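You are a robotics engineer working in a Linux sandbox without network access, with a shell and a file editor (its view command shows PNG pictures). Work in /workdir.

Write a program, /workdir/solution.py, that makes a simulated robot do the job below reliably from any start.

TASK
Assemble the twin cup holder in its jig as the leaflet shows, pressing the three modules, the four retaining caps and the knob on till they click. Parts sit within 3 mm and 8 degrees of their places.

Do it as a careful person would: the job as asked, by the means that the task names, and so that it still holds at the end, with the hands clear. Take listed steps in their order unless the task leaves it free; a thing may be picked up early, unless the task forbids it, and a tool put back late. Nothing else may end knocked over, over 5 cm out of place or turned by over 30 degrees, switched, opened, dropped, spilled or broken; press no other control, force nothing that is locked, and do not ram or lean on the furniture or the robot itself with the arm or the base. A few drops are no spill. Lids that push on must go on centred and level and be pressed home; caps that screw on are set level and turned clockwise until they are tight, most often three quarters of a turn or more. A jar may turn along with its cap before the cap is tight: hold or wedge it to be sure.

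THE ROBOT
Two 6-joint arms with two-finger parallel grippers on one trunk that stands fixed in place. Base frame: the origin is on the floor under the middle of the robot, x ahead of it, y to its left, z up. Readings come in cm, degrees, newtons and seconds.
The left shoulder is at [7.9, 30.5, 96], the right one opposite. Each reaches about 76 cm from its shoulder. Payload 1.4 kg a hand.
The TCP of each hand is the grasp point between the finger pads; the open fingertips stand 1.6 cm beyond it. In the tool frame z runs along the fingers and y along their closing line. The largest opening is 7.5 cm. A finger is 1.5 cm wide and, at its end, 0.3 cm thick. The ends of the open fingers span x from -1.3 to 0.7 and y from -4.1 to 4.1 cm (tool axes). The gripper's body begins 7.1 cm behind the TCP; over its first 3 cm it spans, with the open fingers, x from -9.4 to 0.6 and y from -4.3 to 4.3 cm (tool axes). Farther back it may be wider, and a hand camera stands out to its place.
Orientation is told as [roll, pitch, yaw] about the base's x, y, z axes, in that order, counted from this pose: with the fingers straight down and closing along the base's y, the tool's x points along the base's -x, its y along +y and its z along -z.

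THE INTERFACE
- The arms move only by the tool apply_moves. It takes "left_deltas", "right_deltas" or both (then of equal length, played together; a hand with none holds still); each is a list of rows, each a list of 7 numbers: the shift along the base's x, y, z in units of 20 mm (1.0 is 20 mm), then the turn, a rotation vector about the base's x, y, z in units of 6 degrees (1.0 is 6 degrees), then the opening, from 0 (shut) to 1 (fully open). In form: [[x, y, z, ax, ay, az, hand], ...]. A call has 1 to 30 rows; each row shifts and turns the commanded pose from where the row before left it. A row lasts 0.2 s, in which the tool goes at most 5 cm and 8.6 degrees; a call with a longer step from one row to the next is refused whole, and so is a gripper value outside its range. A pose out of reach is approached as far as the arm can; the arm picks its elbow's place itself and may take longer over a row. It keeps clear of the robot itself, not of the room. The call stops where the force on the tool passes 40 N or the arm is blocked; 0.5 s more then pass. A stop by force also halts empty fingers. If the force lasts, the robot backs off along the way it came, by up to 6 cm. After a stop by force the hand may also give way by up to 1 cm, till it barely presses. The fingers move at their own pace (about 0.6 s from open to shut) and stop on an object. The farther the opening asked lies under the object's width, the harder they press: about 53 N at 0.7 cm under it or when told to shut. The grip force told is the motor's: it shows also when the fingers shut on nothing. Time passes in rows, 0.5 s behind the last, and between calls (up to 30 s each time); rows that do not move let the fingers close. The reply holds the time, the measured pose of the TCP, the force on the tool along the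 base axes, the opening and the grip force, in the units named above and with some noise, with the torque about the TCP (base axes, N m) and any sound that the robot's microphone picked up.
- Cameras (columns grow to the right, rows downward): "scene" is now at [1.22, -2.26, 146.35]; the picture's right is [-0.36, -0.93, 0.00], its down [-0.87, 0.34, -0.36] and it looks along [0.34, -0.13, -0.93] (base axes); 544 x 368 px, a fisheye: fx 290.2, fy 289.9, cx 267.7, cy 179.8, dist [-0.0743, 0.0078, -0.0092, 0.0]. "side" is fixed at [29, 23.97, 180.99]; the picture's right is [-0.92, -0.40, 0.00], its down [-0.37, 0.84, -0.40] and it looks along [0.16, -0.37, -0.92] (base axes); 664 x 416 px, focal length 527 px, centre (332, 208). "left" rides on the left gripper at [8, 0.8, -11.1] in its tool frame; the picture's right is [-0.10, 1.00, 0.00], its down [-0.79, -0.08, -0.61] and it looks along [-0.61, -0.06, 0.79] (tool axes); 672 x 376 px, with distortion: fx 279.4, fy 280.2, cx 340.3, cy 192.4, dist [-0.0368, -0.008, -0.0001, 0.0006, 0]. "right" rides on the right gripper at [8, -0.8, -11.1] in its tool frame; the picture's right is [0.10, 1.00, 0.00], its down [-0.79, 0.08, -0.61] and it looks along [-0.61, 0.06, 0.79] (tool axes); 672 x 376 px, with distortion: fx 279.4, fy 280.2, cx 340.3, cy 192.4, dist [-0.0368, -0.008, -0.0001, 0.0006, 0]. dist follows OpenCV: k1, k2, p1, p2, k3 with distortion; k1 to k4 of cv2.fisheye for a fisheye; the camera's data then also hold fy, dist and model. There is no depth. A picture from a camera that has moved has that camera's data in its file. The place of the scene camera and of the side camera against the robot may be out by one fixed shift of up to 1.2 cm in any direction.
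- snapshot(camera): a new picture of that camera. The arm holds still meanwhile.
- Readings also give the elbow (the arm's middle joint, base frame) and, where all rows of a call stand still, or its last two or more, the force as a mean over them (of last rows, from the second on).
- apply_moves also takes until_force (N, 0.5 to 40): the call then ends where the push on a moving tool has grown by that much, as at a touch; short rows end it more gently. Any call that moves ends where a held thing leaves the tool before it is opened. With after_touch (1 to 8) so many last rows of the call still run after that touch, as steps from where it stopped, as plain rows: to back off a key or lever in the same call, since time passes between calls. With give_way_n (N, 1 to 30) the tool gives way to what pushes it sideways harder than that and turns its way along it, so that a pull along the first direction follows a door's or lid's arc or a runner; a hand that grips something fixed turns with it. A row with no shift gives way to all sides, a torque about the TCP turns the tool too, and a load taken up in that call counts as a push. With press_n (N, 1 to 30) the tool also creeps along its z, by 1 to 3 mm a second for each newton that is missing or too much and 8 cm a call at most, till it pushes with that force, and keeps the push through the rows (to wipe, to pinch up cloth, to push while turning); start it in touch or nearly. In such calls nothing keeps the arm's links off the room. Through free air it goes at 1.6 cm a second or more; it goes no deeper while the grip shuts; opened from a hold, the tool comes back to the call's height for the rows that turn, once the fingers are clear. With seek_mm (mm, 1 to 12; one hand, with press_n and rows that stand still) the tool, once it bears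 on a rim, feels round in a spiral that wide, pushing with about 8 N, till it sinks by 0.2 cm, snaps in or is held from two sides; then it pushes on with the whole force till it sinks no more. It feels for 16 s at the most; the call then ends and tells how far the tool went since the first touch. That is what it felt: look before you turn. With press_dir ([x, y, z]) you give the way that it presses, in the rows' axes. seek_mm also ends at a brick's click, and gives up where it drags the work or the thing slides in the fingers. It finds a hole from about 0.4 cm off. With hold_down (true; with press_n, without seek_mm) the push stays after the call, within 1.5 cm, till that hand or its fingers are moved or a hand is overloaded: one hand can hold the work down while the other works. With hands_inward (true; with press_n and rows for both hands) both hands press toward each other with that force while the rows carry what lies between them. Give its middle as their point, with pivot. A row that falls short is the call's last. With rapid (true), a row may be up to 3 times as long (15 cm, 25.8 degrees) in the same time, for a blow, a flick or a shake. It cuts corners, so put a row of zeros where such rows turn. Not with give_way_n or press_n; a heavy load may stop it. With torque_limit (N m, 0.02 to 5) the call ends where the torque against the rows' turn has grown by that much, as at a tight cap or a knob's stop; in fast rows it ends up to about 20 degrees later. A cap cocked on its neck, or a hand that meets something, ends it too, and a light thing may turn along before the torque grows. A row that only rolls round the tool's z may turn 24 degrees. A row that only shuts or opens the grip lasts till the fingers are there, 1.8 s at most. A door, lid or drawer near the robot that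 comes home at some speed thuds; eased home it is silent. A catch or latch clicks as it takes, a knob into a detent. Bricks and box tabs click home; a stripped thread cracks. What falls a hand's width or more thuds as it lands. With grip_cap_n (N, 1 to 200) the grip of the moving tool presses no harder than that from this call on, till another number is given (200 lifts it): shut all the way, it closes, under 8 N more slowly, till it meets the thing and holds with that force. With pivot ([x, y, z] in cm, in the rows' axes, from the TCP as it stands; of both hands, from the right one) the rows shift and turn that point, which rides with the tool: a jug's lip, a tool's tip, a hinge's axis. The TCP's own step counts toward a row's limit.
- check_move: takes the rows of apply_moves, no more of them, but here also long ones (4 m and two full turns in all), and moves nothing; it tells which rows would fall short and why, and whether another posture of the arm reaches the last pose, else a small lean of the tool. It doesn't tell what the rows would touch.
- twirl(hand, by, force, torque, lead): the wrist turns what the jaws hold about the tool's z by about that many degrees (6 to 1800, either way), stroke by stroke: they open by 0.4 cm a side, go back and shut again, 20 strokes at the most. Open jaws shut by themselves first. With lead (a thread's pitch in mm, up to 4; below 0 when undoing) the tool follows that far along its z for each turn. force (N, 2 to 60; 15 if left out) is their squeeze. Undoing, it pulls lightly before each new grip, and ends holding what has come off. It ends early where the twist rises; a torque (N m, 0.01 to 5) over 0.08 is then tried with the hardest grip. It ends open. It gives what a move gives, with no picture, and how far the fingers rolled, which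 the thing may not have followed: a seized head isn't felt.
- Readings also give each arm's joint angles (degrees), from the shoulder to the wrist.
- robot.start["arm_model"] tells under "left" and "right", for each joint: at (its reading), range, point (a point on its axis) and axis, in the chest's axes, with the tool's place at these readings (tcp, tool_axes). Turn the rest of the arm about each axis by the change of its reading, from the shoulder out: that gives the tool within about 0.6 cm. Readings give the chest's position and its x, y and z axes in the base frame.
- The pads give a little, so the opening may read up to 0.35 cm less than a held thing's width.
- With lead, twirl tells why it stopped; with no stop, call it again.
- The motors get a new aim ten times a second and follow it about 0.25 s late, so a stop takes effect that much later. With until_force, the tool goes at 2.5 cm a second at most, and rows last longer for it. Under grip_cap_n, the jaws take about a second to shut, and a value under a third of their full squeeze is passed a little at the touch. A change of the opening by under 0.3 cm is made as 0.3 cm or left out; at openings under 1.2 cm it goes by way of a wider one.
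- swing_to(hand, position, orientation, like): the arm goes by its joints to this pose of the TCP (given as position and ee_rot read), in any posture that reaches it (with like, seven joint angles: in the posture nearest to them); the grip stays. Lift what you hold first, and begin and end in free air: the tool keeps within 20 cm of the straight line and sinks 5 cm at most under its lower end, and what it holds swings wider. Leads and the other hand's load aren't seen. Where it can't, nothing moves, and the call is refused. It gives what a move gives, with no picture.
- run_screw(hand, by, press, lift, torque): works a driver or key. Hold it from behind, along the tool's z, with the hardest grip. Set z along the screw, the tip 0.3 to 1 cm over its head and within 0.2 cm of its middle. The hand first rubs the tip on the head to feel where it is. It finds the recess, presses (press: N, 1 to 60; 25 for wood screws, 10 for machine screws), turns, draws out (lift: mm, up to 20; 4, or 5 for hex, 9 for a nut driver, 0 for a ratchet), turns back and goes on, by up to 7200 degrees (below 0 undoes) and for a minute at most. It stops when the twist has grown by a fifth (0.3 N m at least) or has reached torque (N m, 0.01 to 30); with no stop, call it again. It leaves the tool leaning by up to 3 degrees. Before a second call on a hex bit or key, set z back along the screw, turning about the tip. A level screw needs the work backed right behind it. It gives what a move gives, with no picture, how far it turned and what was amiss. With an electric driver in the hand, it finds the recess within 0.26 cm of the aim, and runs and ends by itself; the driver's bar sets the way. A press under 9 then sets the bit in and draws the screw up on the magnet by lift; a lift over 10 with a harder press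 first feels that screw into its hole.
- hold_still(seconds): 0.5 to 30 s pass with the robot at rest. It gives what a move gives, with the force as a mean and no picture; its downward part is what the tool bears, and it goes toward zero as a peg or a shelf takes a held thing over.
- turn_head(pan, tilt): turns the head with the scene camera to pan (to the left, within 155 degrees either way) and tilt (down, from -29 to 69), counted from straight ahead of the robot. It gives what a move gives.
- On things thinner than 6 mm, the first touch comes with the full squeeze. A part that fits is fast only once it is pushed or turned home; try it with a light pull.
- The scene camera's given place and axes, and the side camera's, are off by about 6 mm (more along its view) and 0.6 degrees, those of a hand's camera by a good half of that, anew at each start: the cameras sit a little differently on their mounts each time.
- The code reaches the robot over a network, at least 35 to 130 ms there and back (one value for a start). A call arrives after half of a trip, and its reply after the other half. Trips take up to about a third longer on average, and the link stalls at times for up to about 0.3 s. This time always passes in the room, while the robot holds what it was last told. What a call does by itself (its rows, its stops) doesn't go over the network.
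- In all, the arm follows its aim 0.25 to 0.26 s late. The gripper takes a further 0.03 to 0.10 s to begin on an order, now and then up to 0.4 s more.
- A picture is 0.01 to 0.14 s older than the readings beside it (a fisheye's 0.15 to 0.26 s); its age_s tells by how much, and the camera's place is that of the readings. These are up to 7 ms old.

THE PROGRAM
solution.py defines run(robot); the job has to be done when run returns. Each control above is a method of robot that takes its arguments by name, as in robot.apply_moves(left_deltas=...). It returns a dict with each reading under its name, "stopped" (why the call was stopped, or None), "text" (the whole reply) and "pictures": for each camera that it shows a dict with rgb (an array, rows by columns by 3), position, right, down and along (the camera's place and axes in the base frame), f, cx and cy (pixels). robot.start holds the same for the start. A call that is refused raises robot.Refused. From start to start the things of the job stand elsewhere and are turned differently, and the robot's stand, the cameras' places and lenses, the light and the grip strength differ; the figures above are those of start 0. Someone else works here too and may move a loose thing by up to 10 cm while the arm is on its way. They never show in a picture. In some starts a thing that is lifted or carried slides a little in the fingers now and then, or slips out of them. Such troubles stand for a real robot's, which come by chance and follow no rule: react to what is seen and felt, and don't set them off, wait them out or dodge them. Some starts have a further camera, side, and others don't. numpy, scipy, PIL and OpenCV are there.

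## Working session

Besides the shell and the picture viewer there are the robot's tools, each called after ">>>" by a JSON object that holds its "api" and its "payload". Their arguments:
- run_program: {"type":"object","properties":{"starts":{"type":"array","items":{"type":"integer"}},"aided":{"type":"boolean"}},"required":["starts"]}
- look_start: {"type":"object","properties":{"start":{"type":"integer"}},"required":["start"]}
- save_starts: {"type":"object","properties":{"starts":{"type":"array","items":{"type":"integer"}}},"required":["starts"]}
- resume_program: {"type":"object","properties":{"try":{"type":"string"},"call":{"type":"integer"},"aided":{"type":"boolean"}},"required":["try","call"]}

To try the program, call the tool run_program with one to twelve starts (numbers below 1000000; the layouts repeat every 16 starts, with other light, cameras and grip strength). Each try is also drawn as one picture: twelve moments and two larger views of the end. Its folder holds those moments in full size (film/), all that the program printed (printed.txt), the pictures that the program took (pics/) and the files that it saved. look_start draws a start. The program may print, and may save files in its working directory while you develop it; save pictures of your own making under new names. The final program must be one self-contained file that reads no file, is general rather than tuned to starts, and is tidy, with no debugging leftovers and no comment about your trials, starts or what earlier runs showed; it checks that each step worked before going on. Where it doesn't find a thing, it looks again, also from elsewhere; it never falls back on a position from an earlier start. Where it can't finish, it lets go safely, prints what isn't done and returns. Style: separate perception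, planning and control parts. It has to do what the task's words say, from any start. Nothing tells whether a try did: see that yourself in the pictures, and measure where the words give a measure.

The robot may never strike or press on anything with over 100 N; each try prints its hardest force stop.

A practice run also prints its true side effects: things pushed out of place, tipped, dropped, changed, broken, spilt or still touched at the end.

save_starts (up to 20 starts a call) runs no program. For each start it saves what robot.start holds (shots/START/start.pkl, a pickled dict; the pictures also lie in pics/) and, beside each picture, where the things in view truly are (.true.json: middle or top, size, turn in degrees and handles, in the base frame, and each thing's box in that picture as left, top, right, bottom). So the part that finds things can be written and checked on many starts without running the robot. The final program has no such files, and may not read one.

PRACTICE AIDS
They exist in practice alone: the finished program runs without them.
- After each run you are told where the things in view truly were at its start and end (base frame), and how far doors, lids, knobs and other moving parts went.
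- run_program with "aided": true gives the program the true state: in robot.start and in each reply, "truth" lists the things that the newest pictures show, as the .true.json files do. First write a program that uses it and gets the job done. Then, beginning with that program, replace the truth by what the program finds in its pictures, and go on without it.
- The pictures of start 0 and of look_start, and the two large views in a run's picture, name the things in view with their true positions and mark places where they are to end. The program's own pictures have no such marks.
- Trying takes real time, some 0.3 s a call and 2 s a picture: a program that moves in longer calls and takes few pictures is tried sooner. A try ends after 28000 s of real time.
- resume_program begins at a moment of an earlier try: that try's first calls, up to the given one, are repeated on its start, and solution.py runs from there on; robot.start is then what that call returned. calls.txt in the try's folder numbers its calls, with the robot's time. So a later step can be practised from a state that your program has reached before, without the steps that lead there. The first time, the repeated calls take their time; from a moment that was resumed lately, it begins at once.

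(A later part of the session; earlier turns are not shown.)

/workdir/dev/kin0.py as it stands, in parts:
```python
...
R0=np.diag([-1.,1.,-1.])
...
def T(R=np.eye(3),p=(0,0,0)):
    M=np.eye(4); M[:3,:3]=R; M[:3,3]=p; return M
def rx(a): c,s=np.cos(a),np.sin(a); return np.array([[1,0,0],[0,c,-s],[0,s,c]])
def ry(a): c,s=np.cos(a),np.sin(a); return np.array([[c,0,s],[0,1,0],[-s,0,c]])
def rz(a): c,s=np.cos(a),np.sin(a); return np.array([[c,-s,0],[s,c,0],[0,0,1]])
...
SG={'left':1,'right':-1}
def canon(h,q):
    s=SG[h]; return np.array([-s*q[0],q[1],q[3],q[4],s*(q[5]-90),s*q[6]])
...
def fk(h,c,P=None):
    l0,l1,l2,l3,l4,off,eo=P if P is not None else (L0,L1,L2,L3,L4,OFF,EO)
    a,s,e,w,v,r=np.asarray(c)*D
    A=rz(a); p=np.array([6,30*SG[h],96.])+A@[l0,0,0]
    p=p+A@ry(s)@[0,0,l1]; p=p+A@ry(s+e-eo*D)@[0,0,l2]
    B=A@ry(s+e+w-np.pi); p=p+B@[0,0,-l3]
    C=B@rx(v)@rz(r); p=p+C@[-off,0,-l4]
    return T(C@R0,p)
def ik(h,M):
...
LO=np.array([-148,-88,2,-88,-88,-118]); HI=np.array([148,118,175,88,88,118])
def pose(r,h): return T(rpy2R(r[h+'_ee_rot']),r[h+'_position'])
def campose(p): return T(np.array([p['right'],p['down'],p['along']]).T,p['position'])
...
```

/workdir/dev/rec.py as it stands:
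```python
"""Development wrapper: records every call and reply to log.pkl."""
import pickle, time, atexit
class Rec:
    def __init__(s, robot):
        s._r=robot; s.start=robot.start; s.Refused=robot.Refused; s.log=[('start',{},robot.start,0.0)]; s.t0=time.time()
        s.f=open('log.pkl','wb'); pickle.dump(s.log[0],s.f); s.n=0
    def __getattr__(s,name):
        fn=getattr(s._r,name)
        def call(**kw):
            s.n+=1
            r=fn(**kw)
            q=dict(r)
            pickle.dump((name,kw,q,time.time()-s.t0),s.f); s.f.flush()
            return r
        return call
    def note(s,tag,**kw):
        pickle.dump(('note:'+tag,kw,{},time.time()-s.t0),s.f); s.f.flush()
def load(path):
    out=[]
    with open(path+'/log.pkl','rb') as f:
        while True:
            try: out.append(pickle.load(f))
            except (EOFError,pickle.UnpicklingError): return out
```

```bash
cd /workdir; cat > dev/ctl0.py <<'E'
from kin0 import *
class Arm:
    def __init__(s,robot,h):
        s.robot,s.h=robot,h; s.read(robot.start); s.cmd=s.M.copy(); s.open=1.
        s.up=np.array([.42,1.25,1.05,.7,.5,.6]); s.dn=-np.array([.42,1.4,1.05,1.0,.55,.65]); s.lag=np.zeros(6)
        s.hist=[]
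    def read(s,r):
        s.r=r; s.M=pose(r,s.h); q=ik(s.h,s.M); c=canon(s.h,r[s.h+'_joint angles']); s.q=c if q is None else np.clip(q,c-.05,c+.05)
    def follow(s,qs,rest=1,**kw):
        rows=[]; prev=s.q; qc=ik(s.h,s.cmd); lag=(qc-s.q) if qc is not None else np.zeros(6); q0=s.q
        for q in qs:
            st=q-prev; mov=np.abs(st)>0.02
            lag=np.where(mov,np.where(st>0,s.up,s.dn),lag); prev=np.where(mov,q,prev)
            N=fk(s.h,prev+lag); dp=N[:3,3]-s.cmd[:3,3]; dr=Rot.from_matrix(N[:3,:3]@s.cmd[:3,:3].T).as_rotvec()/D
            n=int(max(np.linalg.norm(dp)/4.9,np.linalg.norm(dr)/8.5))+1
            rows+=[[float(v) for v in np.r_[dp/2/n,dr/6/n,s.open]]]*n; s.cmd=N
        rows+=[[0,0,0,0,0,0,s.open]]*rest
        for i in range(0,len(rows),30):
            r=s.robot.apply_moves(**{s.h+'_deltas':rows[i:i+30]},**kw); s.read(r)
            if r['stopped']: print('STOP',r['stopped']); break
        s.hist.append((q0,qs[-1],s.q,ik(s.h,s.cmd),len(qs)))
        return r
    def joint(s,q,rest=1):
        a,b=fk(s.h,s.q),fk(s.h,q)
        n=int(max(np.linalg.norm(a[:3,3]-b[:3,3])/2.5,np.abs(q-s.q).max()/5,Rot.from_matrix(a[:3,:3]@b[:3,:3].T).magnitude()/D/5))+1
        if n>2: n+=2
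        u=np.arange(1,n+1)/n
        if n>2: u=0.5*u+0.5*(1-np.cos(np.pi*u))/2
        return s.follow([s.q+(q-s.q)*t for t in u],rest)
def ok(q): return q is not None and (q>LO+2).all() and (q<HI-2).all() and q[2]>28
CAM={h:T(Rot.from_euler('zyx',[90+7.05*SG[h],-37.55,4.3*SG[h]],degrees=True).as_matrix(),[8,.8*SG[h],-11.1]) for h in SG}
def tool(yaw,tilt,side=0): return rz(yaw*D)@ry(-tilt*D)@rx(side*D)@R0
E
cat > solution.py <<'E'
import sys; sys.path.insert(0,'/workdir/dev')
import os, time, pickle, numpy as np
from rec import Rec
from ctl0 import *
def run(robot):
    robot=Rec(robot); A={h:Arm(robot,h) for h in SG}; rng=np.random.default_rng(0)
    def go(h,p,R,snap=True,tag=''):
        q=ik(h,T(R,p))
        if not ok(q): print('no',tag,np.round(p),None if q is None else q.round()); return False
        A[h].joint(q,2)
        if snap: robot.note(tag); robot.snapshot(camera=h)
        return True
    h='right'
    for p,t in [([70,-10,97],65),([74,-20,98],70),([74,-29,98],70),([74,-28,90],60),([70,-12,90],58)]:
        go(h,p,tool(0,t),tag='leaf')
    go(h,[50,-20,95],tool(0,20),False)
    # housing from many sides
    n=0
    while n<26:
        R=tool(rng.uniform(-90,110),rng.uniform(-35,25),rng.uniform(-25,25))
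        C=R@CAM[h][:3,:3]; tgt=np.array([50,-19+rng.uniform(-6,6),80.]); v=C@np.array([rng.uniform(-.1,.1),rng.uniform(-.45,-.1),1]); v/=np.linalg.norm(v)
        p=tgt-v*rng.uniform(15,24)-R@CAM[h][:3,3]
        low=min((p+R@np.array(x))[2] for x in [[0,4.1,1.6],[0,-4.1,1.6],[-9.4,5,-7],[-9.4,-5,-7],[9.5,0,-10]])
        if low<85.5 or not ok(ik(h,T(R,p))): continue
        a=A[h]; q=ik(h,T(R,p)); lo=0
        for t in np.linspace(0,1,12):
            M=fk(h,a.q+(q-a.q)*t); lo=max(lo,85.5-min((M@np.r_[x,1])[2] for x in [[0,4.1,1.6],[0,-4.1,1.6],[-9.4,5,-7],[-9.4,-5,-7],[9.5,0,-10]]))
        if lo>0.6: continue
        go(h,p,R,tag='house'); n+=1
    go(h,[40,-30,92],tool(0,0),False)
    for tag,t in [('finger',[38.9,-21.6]),('dimmer',[38.2,-29.1]),('knob',[35.8,-36]),('lamp',[47.7,-41.3]),('charger',[55.8,-44.2])]:
        for yaw,tilt in [(0,20),(80,20),(-70,20),(70,-20)]:
            R=tool(yaw,tilt); C=R@CAM[h][:3,:3]; v=C@np.array([0,-.38,1]); v/=np.linalg.norm(v)
            p=np.r_[t,75]-v*10-R@CAM[h][:3,3]; 
            z=86.5 if (p[0]>40 and p[1]>-37) else 79.5
            p=p-v*max(0,(z-p[2])/-v[2])
            if ok(ik(h,T(R,p))) and p[1]>-46:
                m=A[h].M; go(h,np.r_[m[:2,3],max(m[2,3],88)],m[:3,:3],False); go(h,np.r_[p[:2],88],R,False); go(h,p,R,tag=tag)
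    m=A[h].M; go(h,np.r_[m[:2,3],88],m[:3,:3],False)
    go(h,[40,-40,90],tool(0,10),False)
    for o in (1,.75,.5,.25,0):
        A[h].open=o; A[h].follow([A[h].q],3); robot.note('open',w=A[h].r['right_width']); robot.snapshot(camera=h)
    A[h].open=1
    go(h,[50,-20,92],tool(0,15),False)
    for i in range(40):
        m=A[h].M; d=rng.normal(size=3)*rng.choice([.1,.3]); go(h,m[:3,3]+d,tool(0,15),False)
    go(h,[35,-5,104],tool(20,40),False)
    for p,R in [([40,14,106],tool(-75,20)),([36,12,104],tool(-75,0)),([42,10,112],tool(-90,0,10))]:
        go('left',p,R,tag='hand')
    pickle.dump({h:A[h].hist for h in A},open('hist.pkl','wb'))
E
```

```text
(no output)
```

>>> {"api": "run_program", "payload": {"starts": [0], "aided": true}}

```text
start 0: the program ran to its end; ended at 389 s after 200 calls; force stops 0; side effects: none; picture: runs/005_start0/film.png
truly, at the start (base frame, cm): blue well mat middle [41.3, 3.1, 74.4], turned 157.0 degrees; white light ring middle [59.1, 2.6, 74.4], turned 18.0 degrees; blue well mat middle [44.0, 15.5, 74.4], turned 63.0 degrees; white light ring middle [65.6, -39.3, 74.4], turned 86.0 degrees; orange grip finger middle [38.9, -21.6, 75.4], turned 28.0 degrees; orange grip finger middle [69.2, 7.1, 75.4], turned 62.0 degrees; orange grip finger middle [51.4, 11.9, 75.4], turned -92.0 degrees; orange grip finger middle [70.3, -1.2, 75.4], turned 152.0 degrees; orange grip finger middle [50.3, 7.5, 75.4], turned -14.0 degrees; orange grip finger middle [62.9, 13.5, 75.4], turned 179.0 degrees; black trim bezel middle [67.0, -17.5, 74.4], turned -90.0 degrees; black charger module middle [55.8, -44.2, 75.0], turned 15.0 degrees; yellow lamp module middle [47.7, -41.3, 74.7], turned -141.0 degrees;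 green dimmer module middle [38.2, -29.1, 74.9], turned -49.0 degrees; silver dimmer knob middle [35.8, -34.9, 74.7], turned -1.0 degrees; white retaining cap middle [35.6, -39.1, 74.6], turned 57.0 degrees
truly, at the end (base frame, cm): blue well mat middle [41.3, 3.1, 74.4], turned 157.0 degrees; white light ring middle [59.1, 2.6, 74.4], turned 18.0 degrees; blue well mat middle [44.0, 15.5, 74.4], turned 63.0 degrees; white light ring middle [65.6, -39.3, 74.4], turned 86.0 degrees; orange grip finger middle [38.9, -21.6, 75.4], turned 28.0 degrees; orange grip finger middle [69.2, 7.1, 75.4], turned 62.0 degrees; orange grip finger middle [51.4, 11.9, 75.4], turned -92.0 degrees; orange grip finger middle [70.3, -1.2, 75.4], turned 152.0 degrees; orange grip finger middle [50.3, 7.5, 75.4], turned -14.0 degrees; orange grip finger middle [62.9, 13.5, 75.4], turned 179.0 degrees; black trim bezel middle [67.0, -17.5, 74.4], turned -90.0 degrees; black charger module middle [55.8, -44.2, 75.0], turned 15.0 degrees; yellow lamp module middle [47.7, -41.3, 74.7], turned -141.0 degrees; green dimmer module middle [38.2, -29.1, 74.9], turned -49.0 degrees; silver dimmer knob middle [35.8, -34.9, 74.7], turned -1.0 degrees; white retaining cap middle [35.6, -39.1, 74.6], turned 57.0 degrees
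no  [ 56. -42.  88.] None
no  [ 55. -41.  88.] None
no hand [ 40  14 106] [-23.  22.  59.  86. -16. -50.]
no hand [ 36  12 104] [-36.  29.  55.  97.  -0. -39.]
no hand [ 42  10 112] None
```

```bash
cd /workdir; cat > dev/shots.py <<'E'
import rec, numpy as np
def shots(run):
    """(tag, picture, last reading, note) for every snapshot of a run."""
    out=[]; last=None; tag=''; nk={}
    for n,kw,r,t in rec.load('/workdir/runs/'+run):
        if n.startswith('note:'): tag=n[5:]; nk=kw
        elif n=='snapshot': out.append(dict(tag=tag,cam=kw['camera'],pic=r['pictures'][kw['camera']],r=last,note=nk,truth=r.get('truth')))
        elif 't' in r: last=r
    return out
E
python3 - <<'E'
import sys; sys.path.insert(0,'dev')
from shots import *; from PIL import Image
L=rec.load('runs/005_start0'); print(L[-1][3])
S=shots('005_start0'); print([s['tag'] for s in S])
M=Image.new('RGB',(2016,1128))
for k,i in enumerate((0,1,3,4)): M.paste(Image.fromarray(S[i]['pic']['rgb']).rotate(180).resize((1008,564),Image.LANCZOS),((k%2)*1008,(k//2)*564))
M.save('/tmp/a.png')
E
```

```text
363.23004031181335
['leaf', 'leaf', 'leaf', 'leaf', 'leaf', 'house', 'house', 'house', 'house', 'house', 'house', 'house', 'house', 'house', 'house', 'house', 'house', 'house', 'house', 'house', 'house', 'house', 'house', 'house', 'house', 'house', 'house', 'house', 'house', 'house', 'house', 'finger', 'finger', 'finger', 'finger', 'dimmer', 'dimmer', 'dimmer', 'dimmer', 'knob', 'knob', 'knob', 'knob', 'lamp', 'lamp', 'lamp', 'lamp', 'charger', 'charger', 'open', 'open', 'open', 'open', 'open']
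```

View /tmp/a.png

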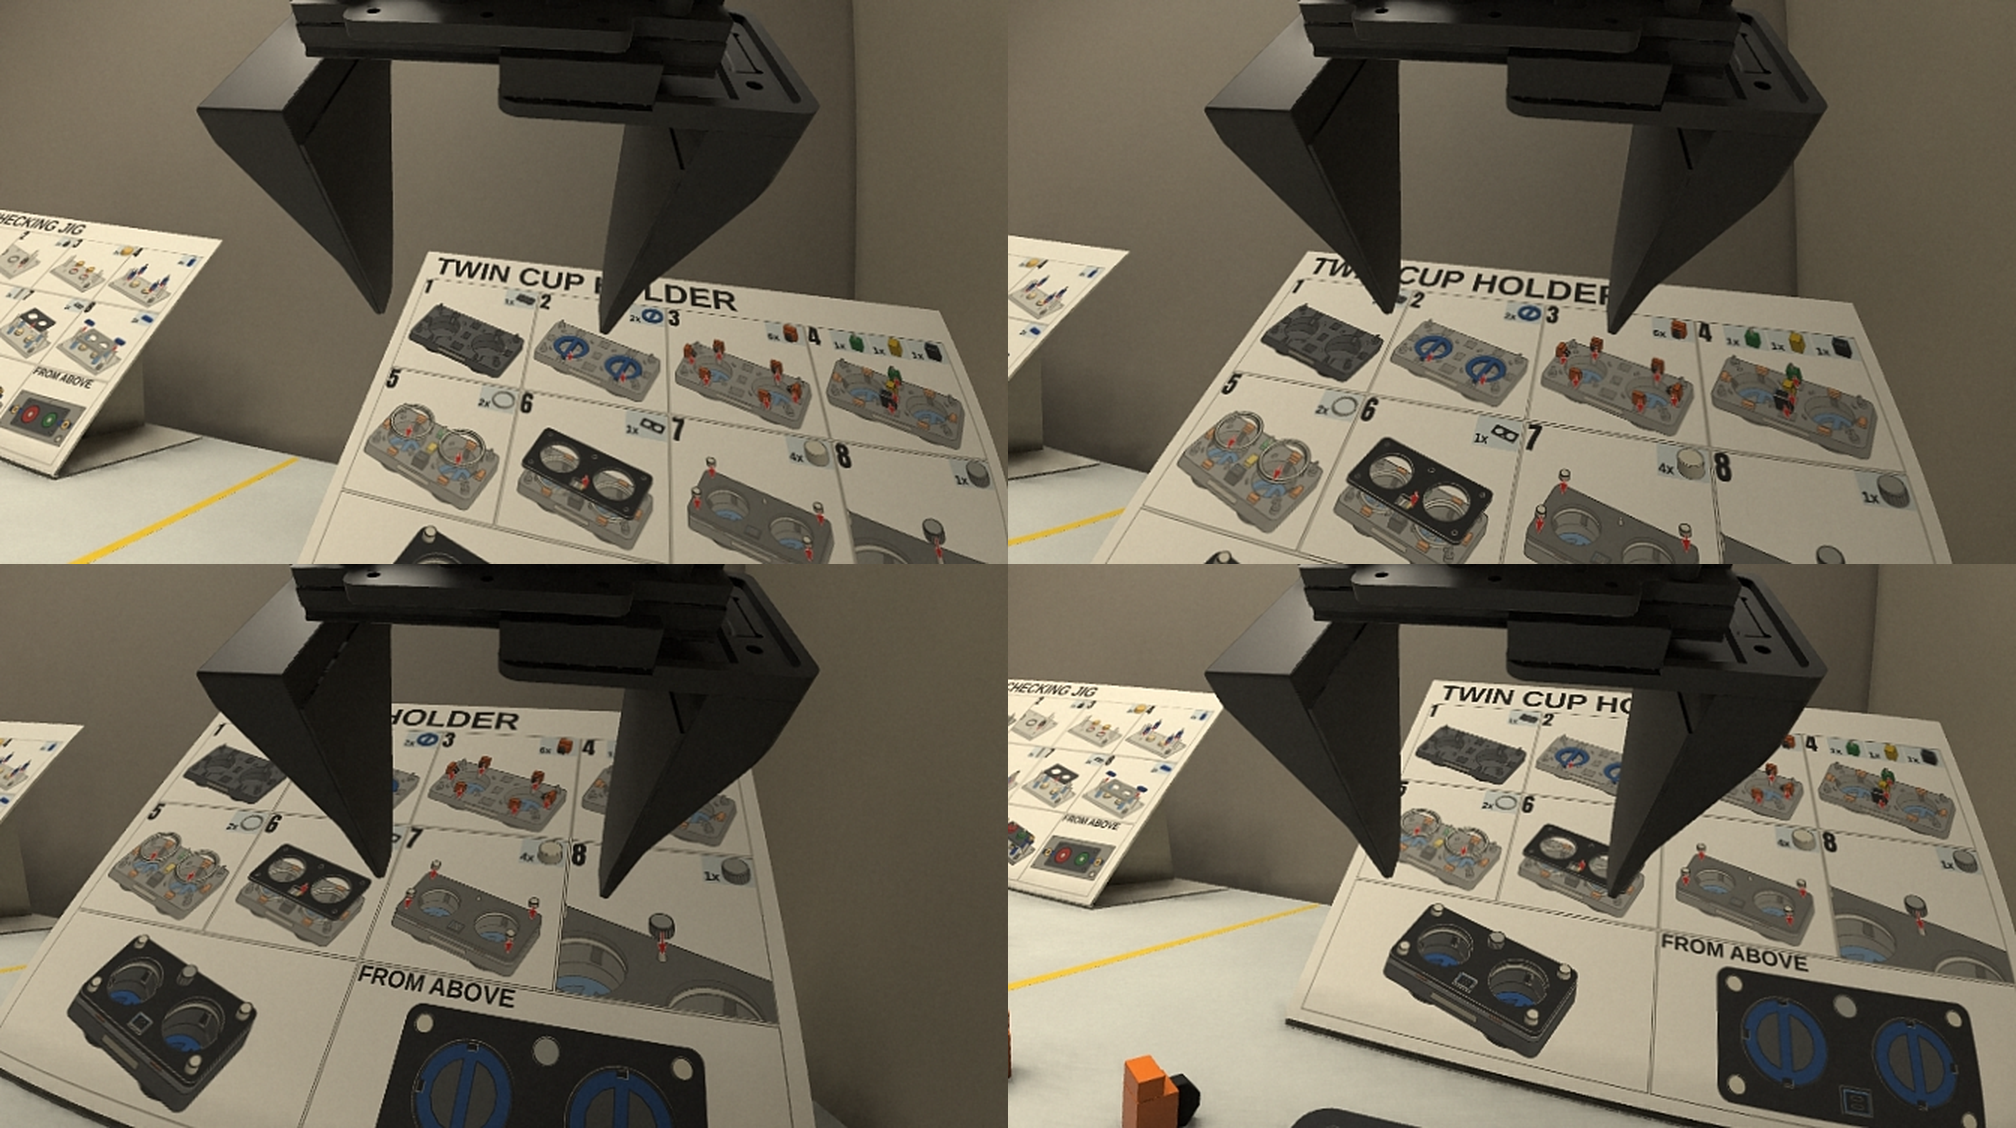

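```bash
cd /workdir; python3 - <<'E'
import sys; sys.path.insert(0,'dev')
from shots import *; from PIL import Image
from kin0 import *
S=shots('005_start0')
M=Image.new('RGB',(1800,1500))
def cr(i,box,size): return Image.fromarray(S[i]['pic']['rgb']).rotate(180).crop(box).resize(size,Image.BICUBIC).point(lambda v:int(255*(v/255)**0.7))
M.paste(cr(1,(460,205,600,305),(630,450)),(0,0)); M.paste(cr(1,(345,205,485,305),(630,450)),(630,0)); M.paste(cr(4,(470,265,650,376),(540,333)),(1260,0))
P={'finger':[38.9,-21.6,75.4],'dimmer':[38.2,-29.1,74.9],'knob':[35.8,-36.5,74.7],'lamp':[47.7,-41.3,74.7],'charger':[55.8,-44.2,75]}
k=0
for s in S:
    if s['tag'] in P:
        p=s['pic']; c=np.linalg.inv(campose(p))@np.r_[P[s['tag']],1]; u=671-(p['cx']+p['f']*c[0]/c[2]); v=375-(p['cy']+p['f']*c[1]/c[2]); w=int(900/c[2])
        im=Image.fromarray(p['rgb']).rotate(180).crop((int(u-w),int(v-w),int(u+w),int(v+w))).resize((300,300),Image.BICUBIC).point(lambda v:int(255*(v/255)**0.7))
        M.paste(im,((k%6)*300,450+(k//6)*300)); k+=1
M.crop((0,0,1800,1350)).save('/tmp/a.png')
E
```

```text
(no output)
```

View /tmp/a.png

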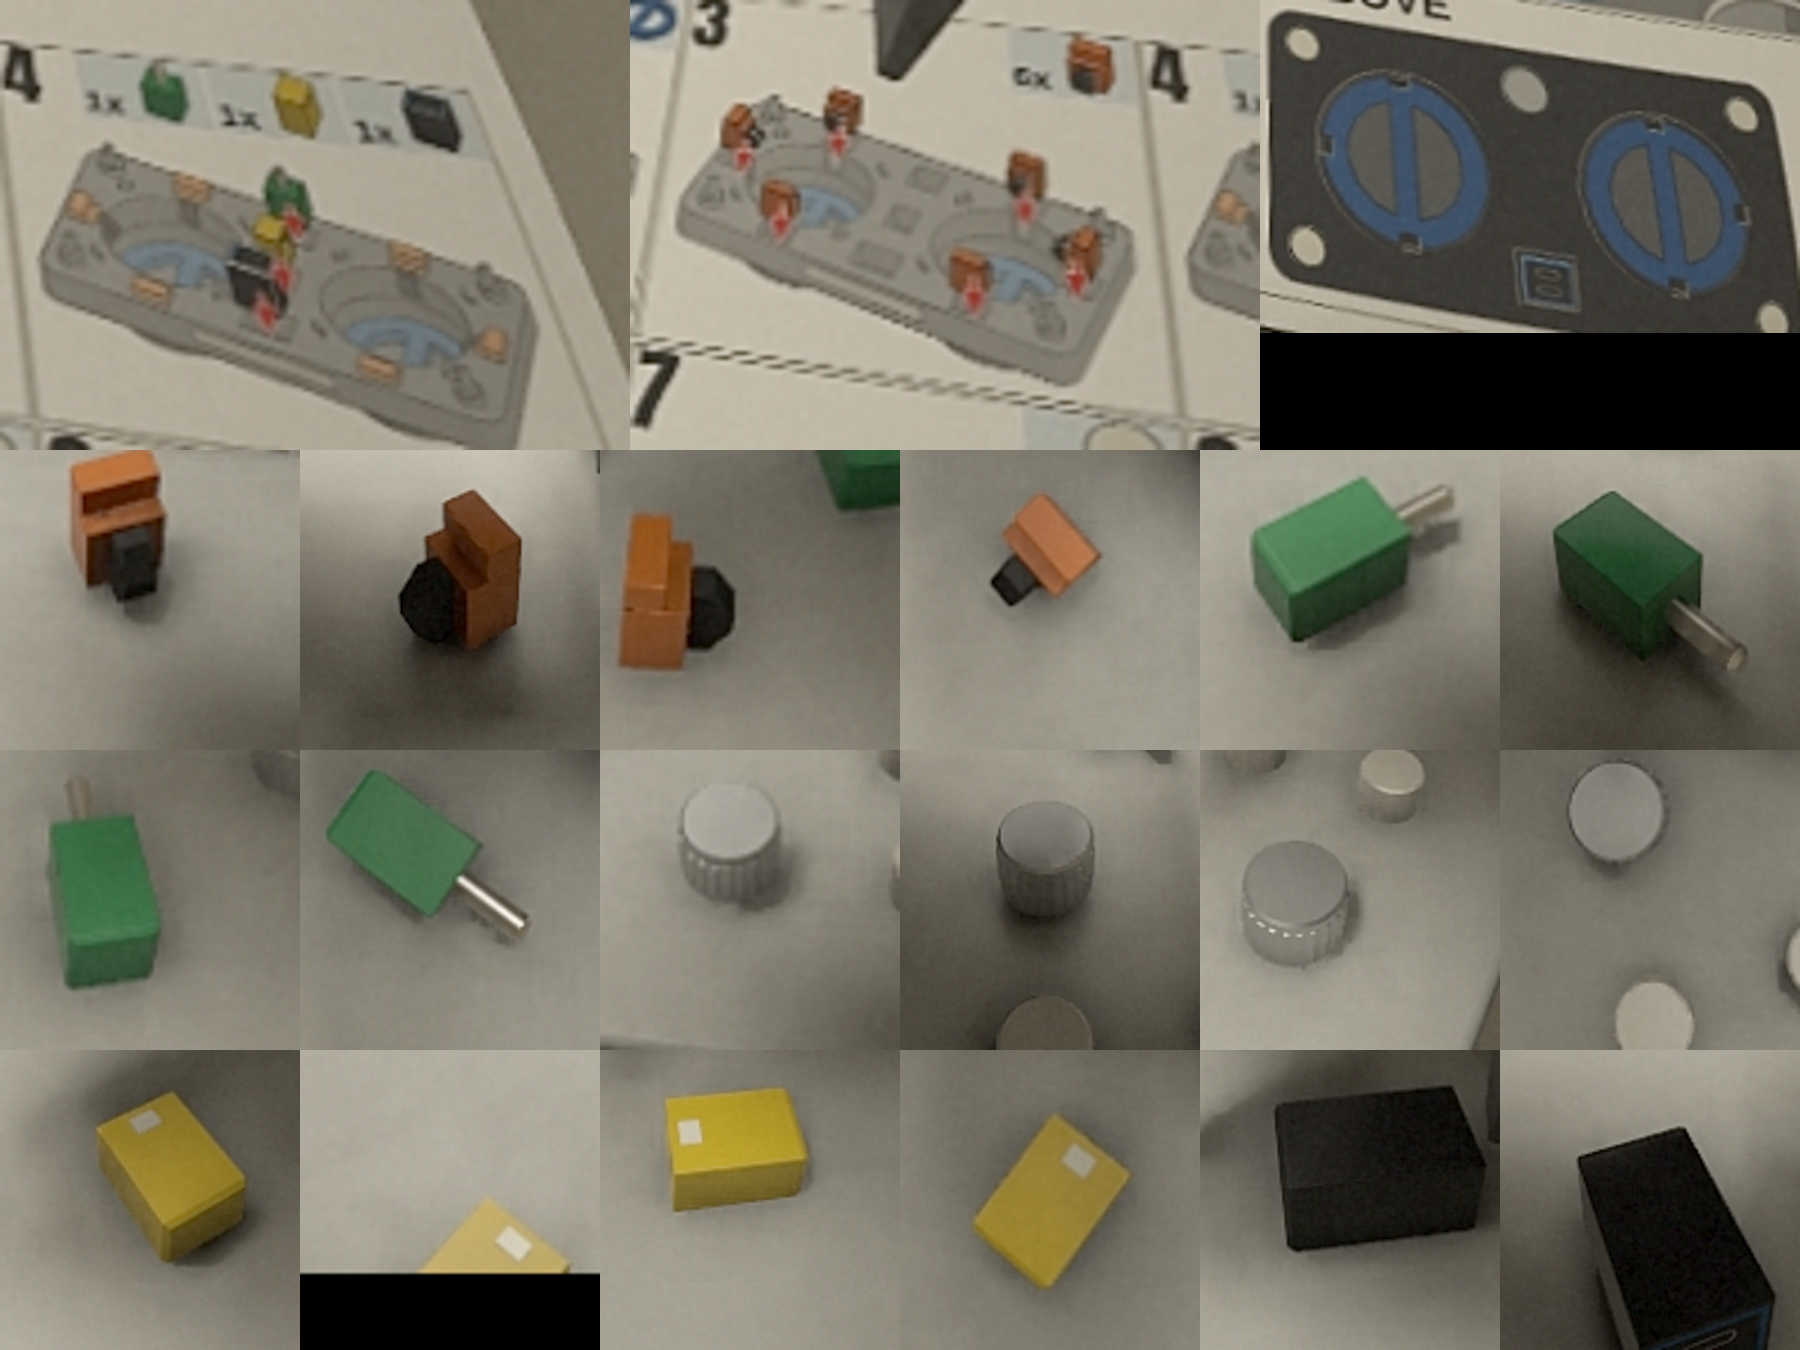

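```bash
cd /workdir; python3 - <<'E'
import sys; sys.path.insert(0,'dev')
from shots import *; from PIL import Image, ImageDraw
from kin0 import *
S=shots('005_start0')
M=Image.new('RGB',(2016,1130))
idx=[i for i,s in enumerate(S) if s['tag']=='house']
for k,i in enumerate(idx[:24]):
    im=Image.fromarray(S[i]['pic']['rgb']).point(lambda v:int(255*(v/255)**0.6)).resize((403,226),Image.LANCZOS); ImageDraw.Draw(im).text((2,2),str(i),fill=(255,255,0))
    M.paste(im,((k%5)*403,(k//5)*226))
M.save('/tmp/a.png')
E
```

```text
(no output)
```

View /tmp/a.png

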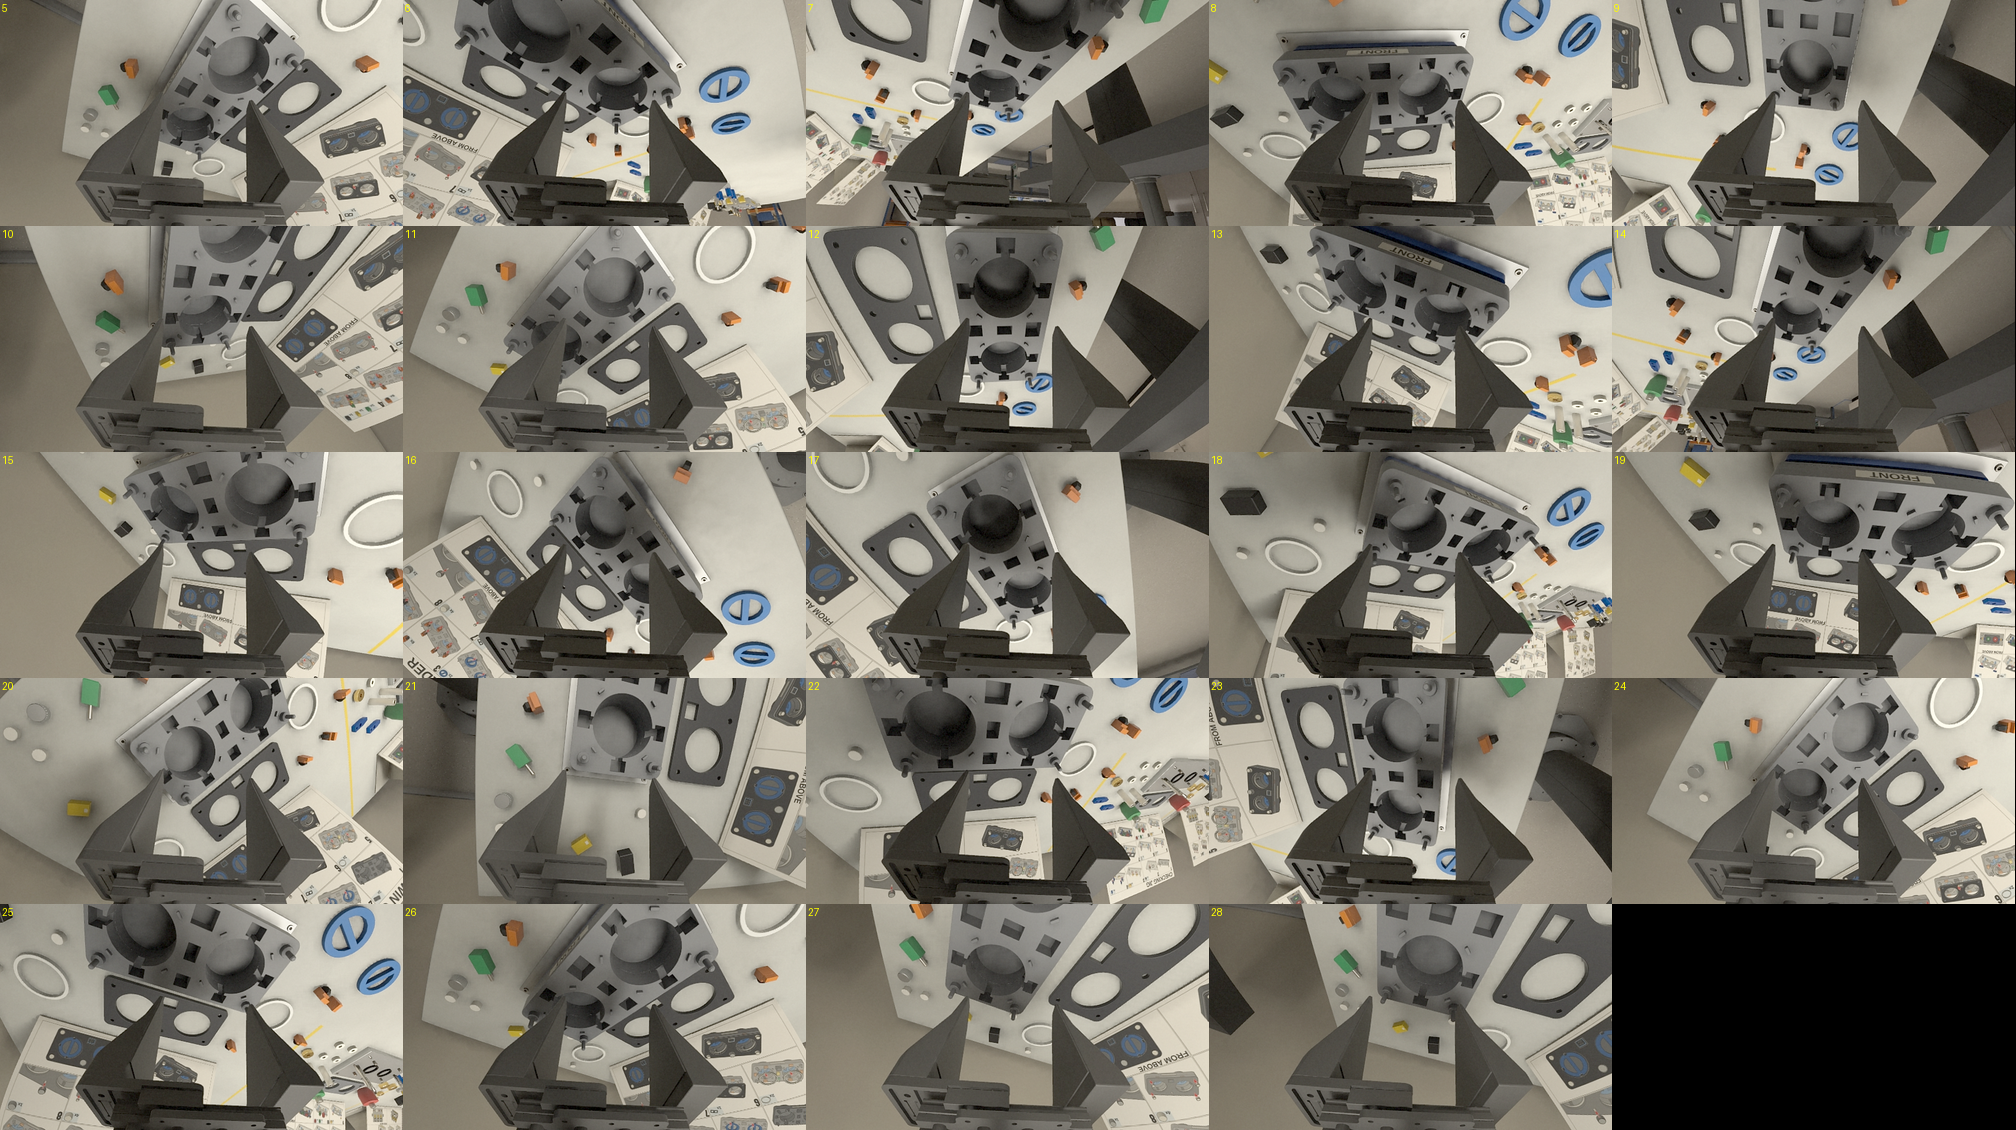

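```bash
cd /workdir; mkdir -p dev/src; cat > dev/vis0.py <<'E'
import cv2, numpy as np
from kin0 import *
def project(p,Xc):
    z=np.maximum(Xc[...,2],1e-3); x=Xc[...,0]/z; y=Xc[...,1]/z; r2=x*x+y*y
    if p.get('model')=='fisheye':
        r=np.sqrt(r2)+1e-9; t=np.arctan(r); k=p['dist']; s=t*(1+k[0]*t**2+k[1]*t**4+k[2]*t**6+k[3]*t**8)/r; x,y=x*s,y*s
    elif p.get('model')=='radial':
        k1,k2,p1,p2,k3=p['dist']; q=np.minimum(r2,3.5); s=1+k1*q+k2*q*q+k3*q**3
        x,y=x*s+2*p1*x*y+p2*(r2+2*x*x),y*s+p1*(r2+2*y*y)+2*p2*x*y
    return np.stack([p['f']*x+p['cx'],p.get('fy',p['f'])*y+p['cy']],-1)
def app(M,X): return X@M[:3,:3].T+M[:3,3]
inv=np.linalg.inv
def rectify(p,M,xr,yr,res,z=0):
    """M: camera<-plane. rows: y from top (max) down, cols: x"""
    xs=np.arange(xr[0],xr[1],1/res); ys=np.arange(yr[1],yr[0],-1/res); X,Y=np.meshgrid(xs,ys)
    uv=project(p,app(M,np.stack([X,Y,X*0+z],-1))).astype('f4')
    return cv2.remap(p['rgb'],uv[...,0],uv[...,1],cv2.INTER_CUBIC)
def gam(im,g=0.6): return (255*(im/255.)**g).astype('u1')
def save(im,f='/tmp/a.png'): cv2.imwrite(f,im[...,::-1])
E
python3 - <<'E'
import sys; sys.path.insert(0,'dev')
from shots import *; from vis0 import *
S=shots('005_start0'); H=T(rz(-np.pi/2),[50,-19,80])
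ims=[]
for i in (17,23):
    p=S[i]['pic']; im=gam(rectify(p,inv(campose(p))@H,(-16,16),(-9,9),40))
    for x in range(-15,16): cv2.line(im,((x+16)*40,0),((x+16)*40,20 if x%5 else 40),(255,0,0)); 
    for y in range(-8,9): cv2.line(im,(0,(9-y)*40),(20 if y%5 else 40,(9-y)*40),(255,0,0))
    ims.append(im)
save(np.vstack(ims))
E
```

```text
(no output)
```

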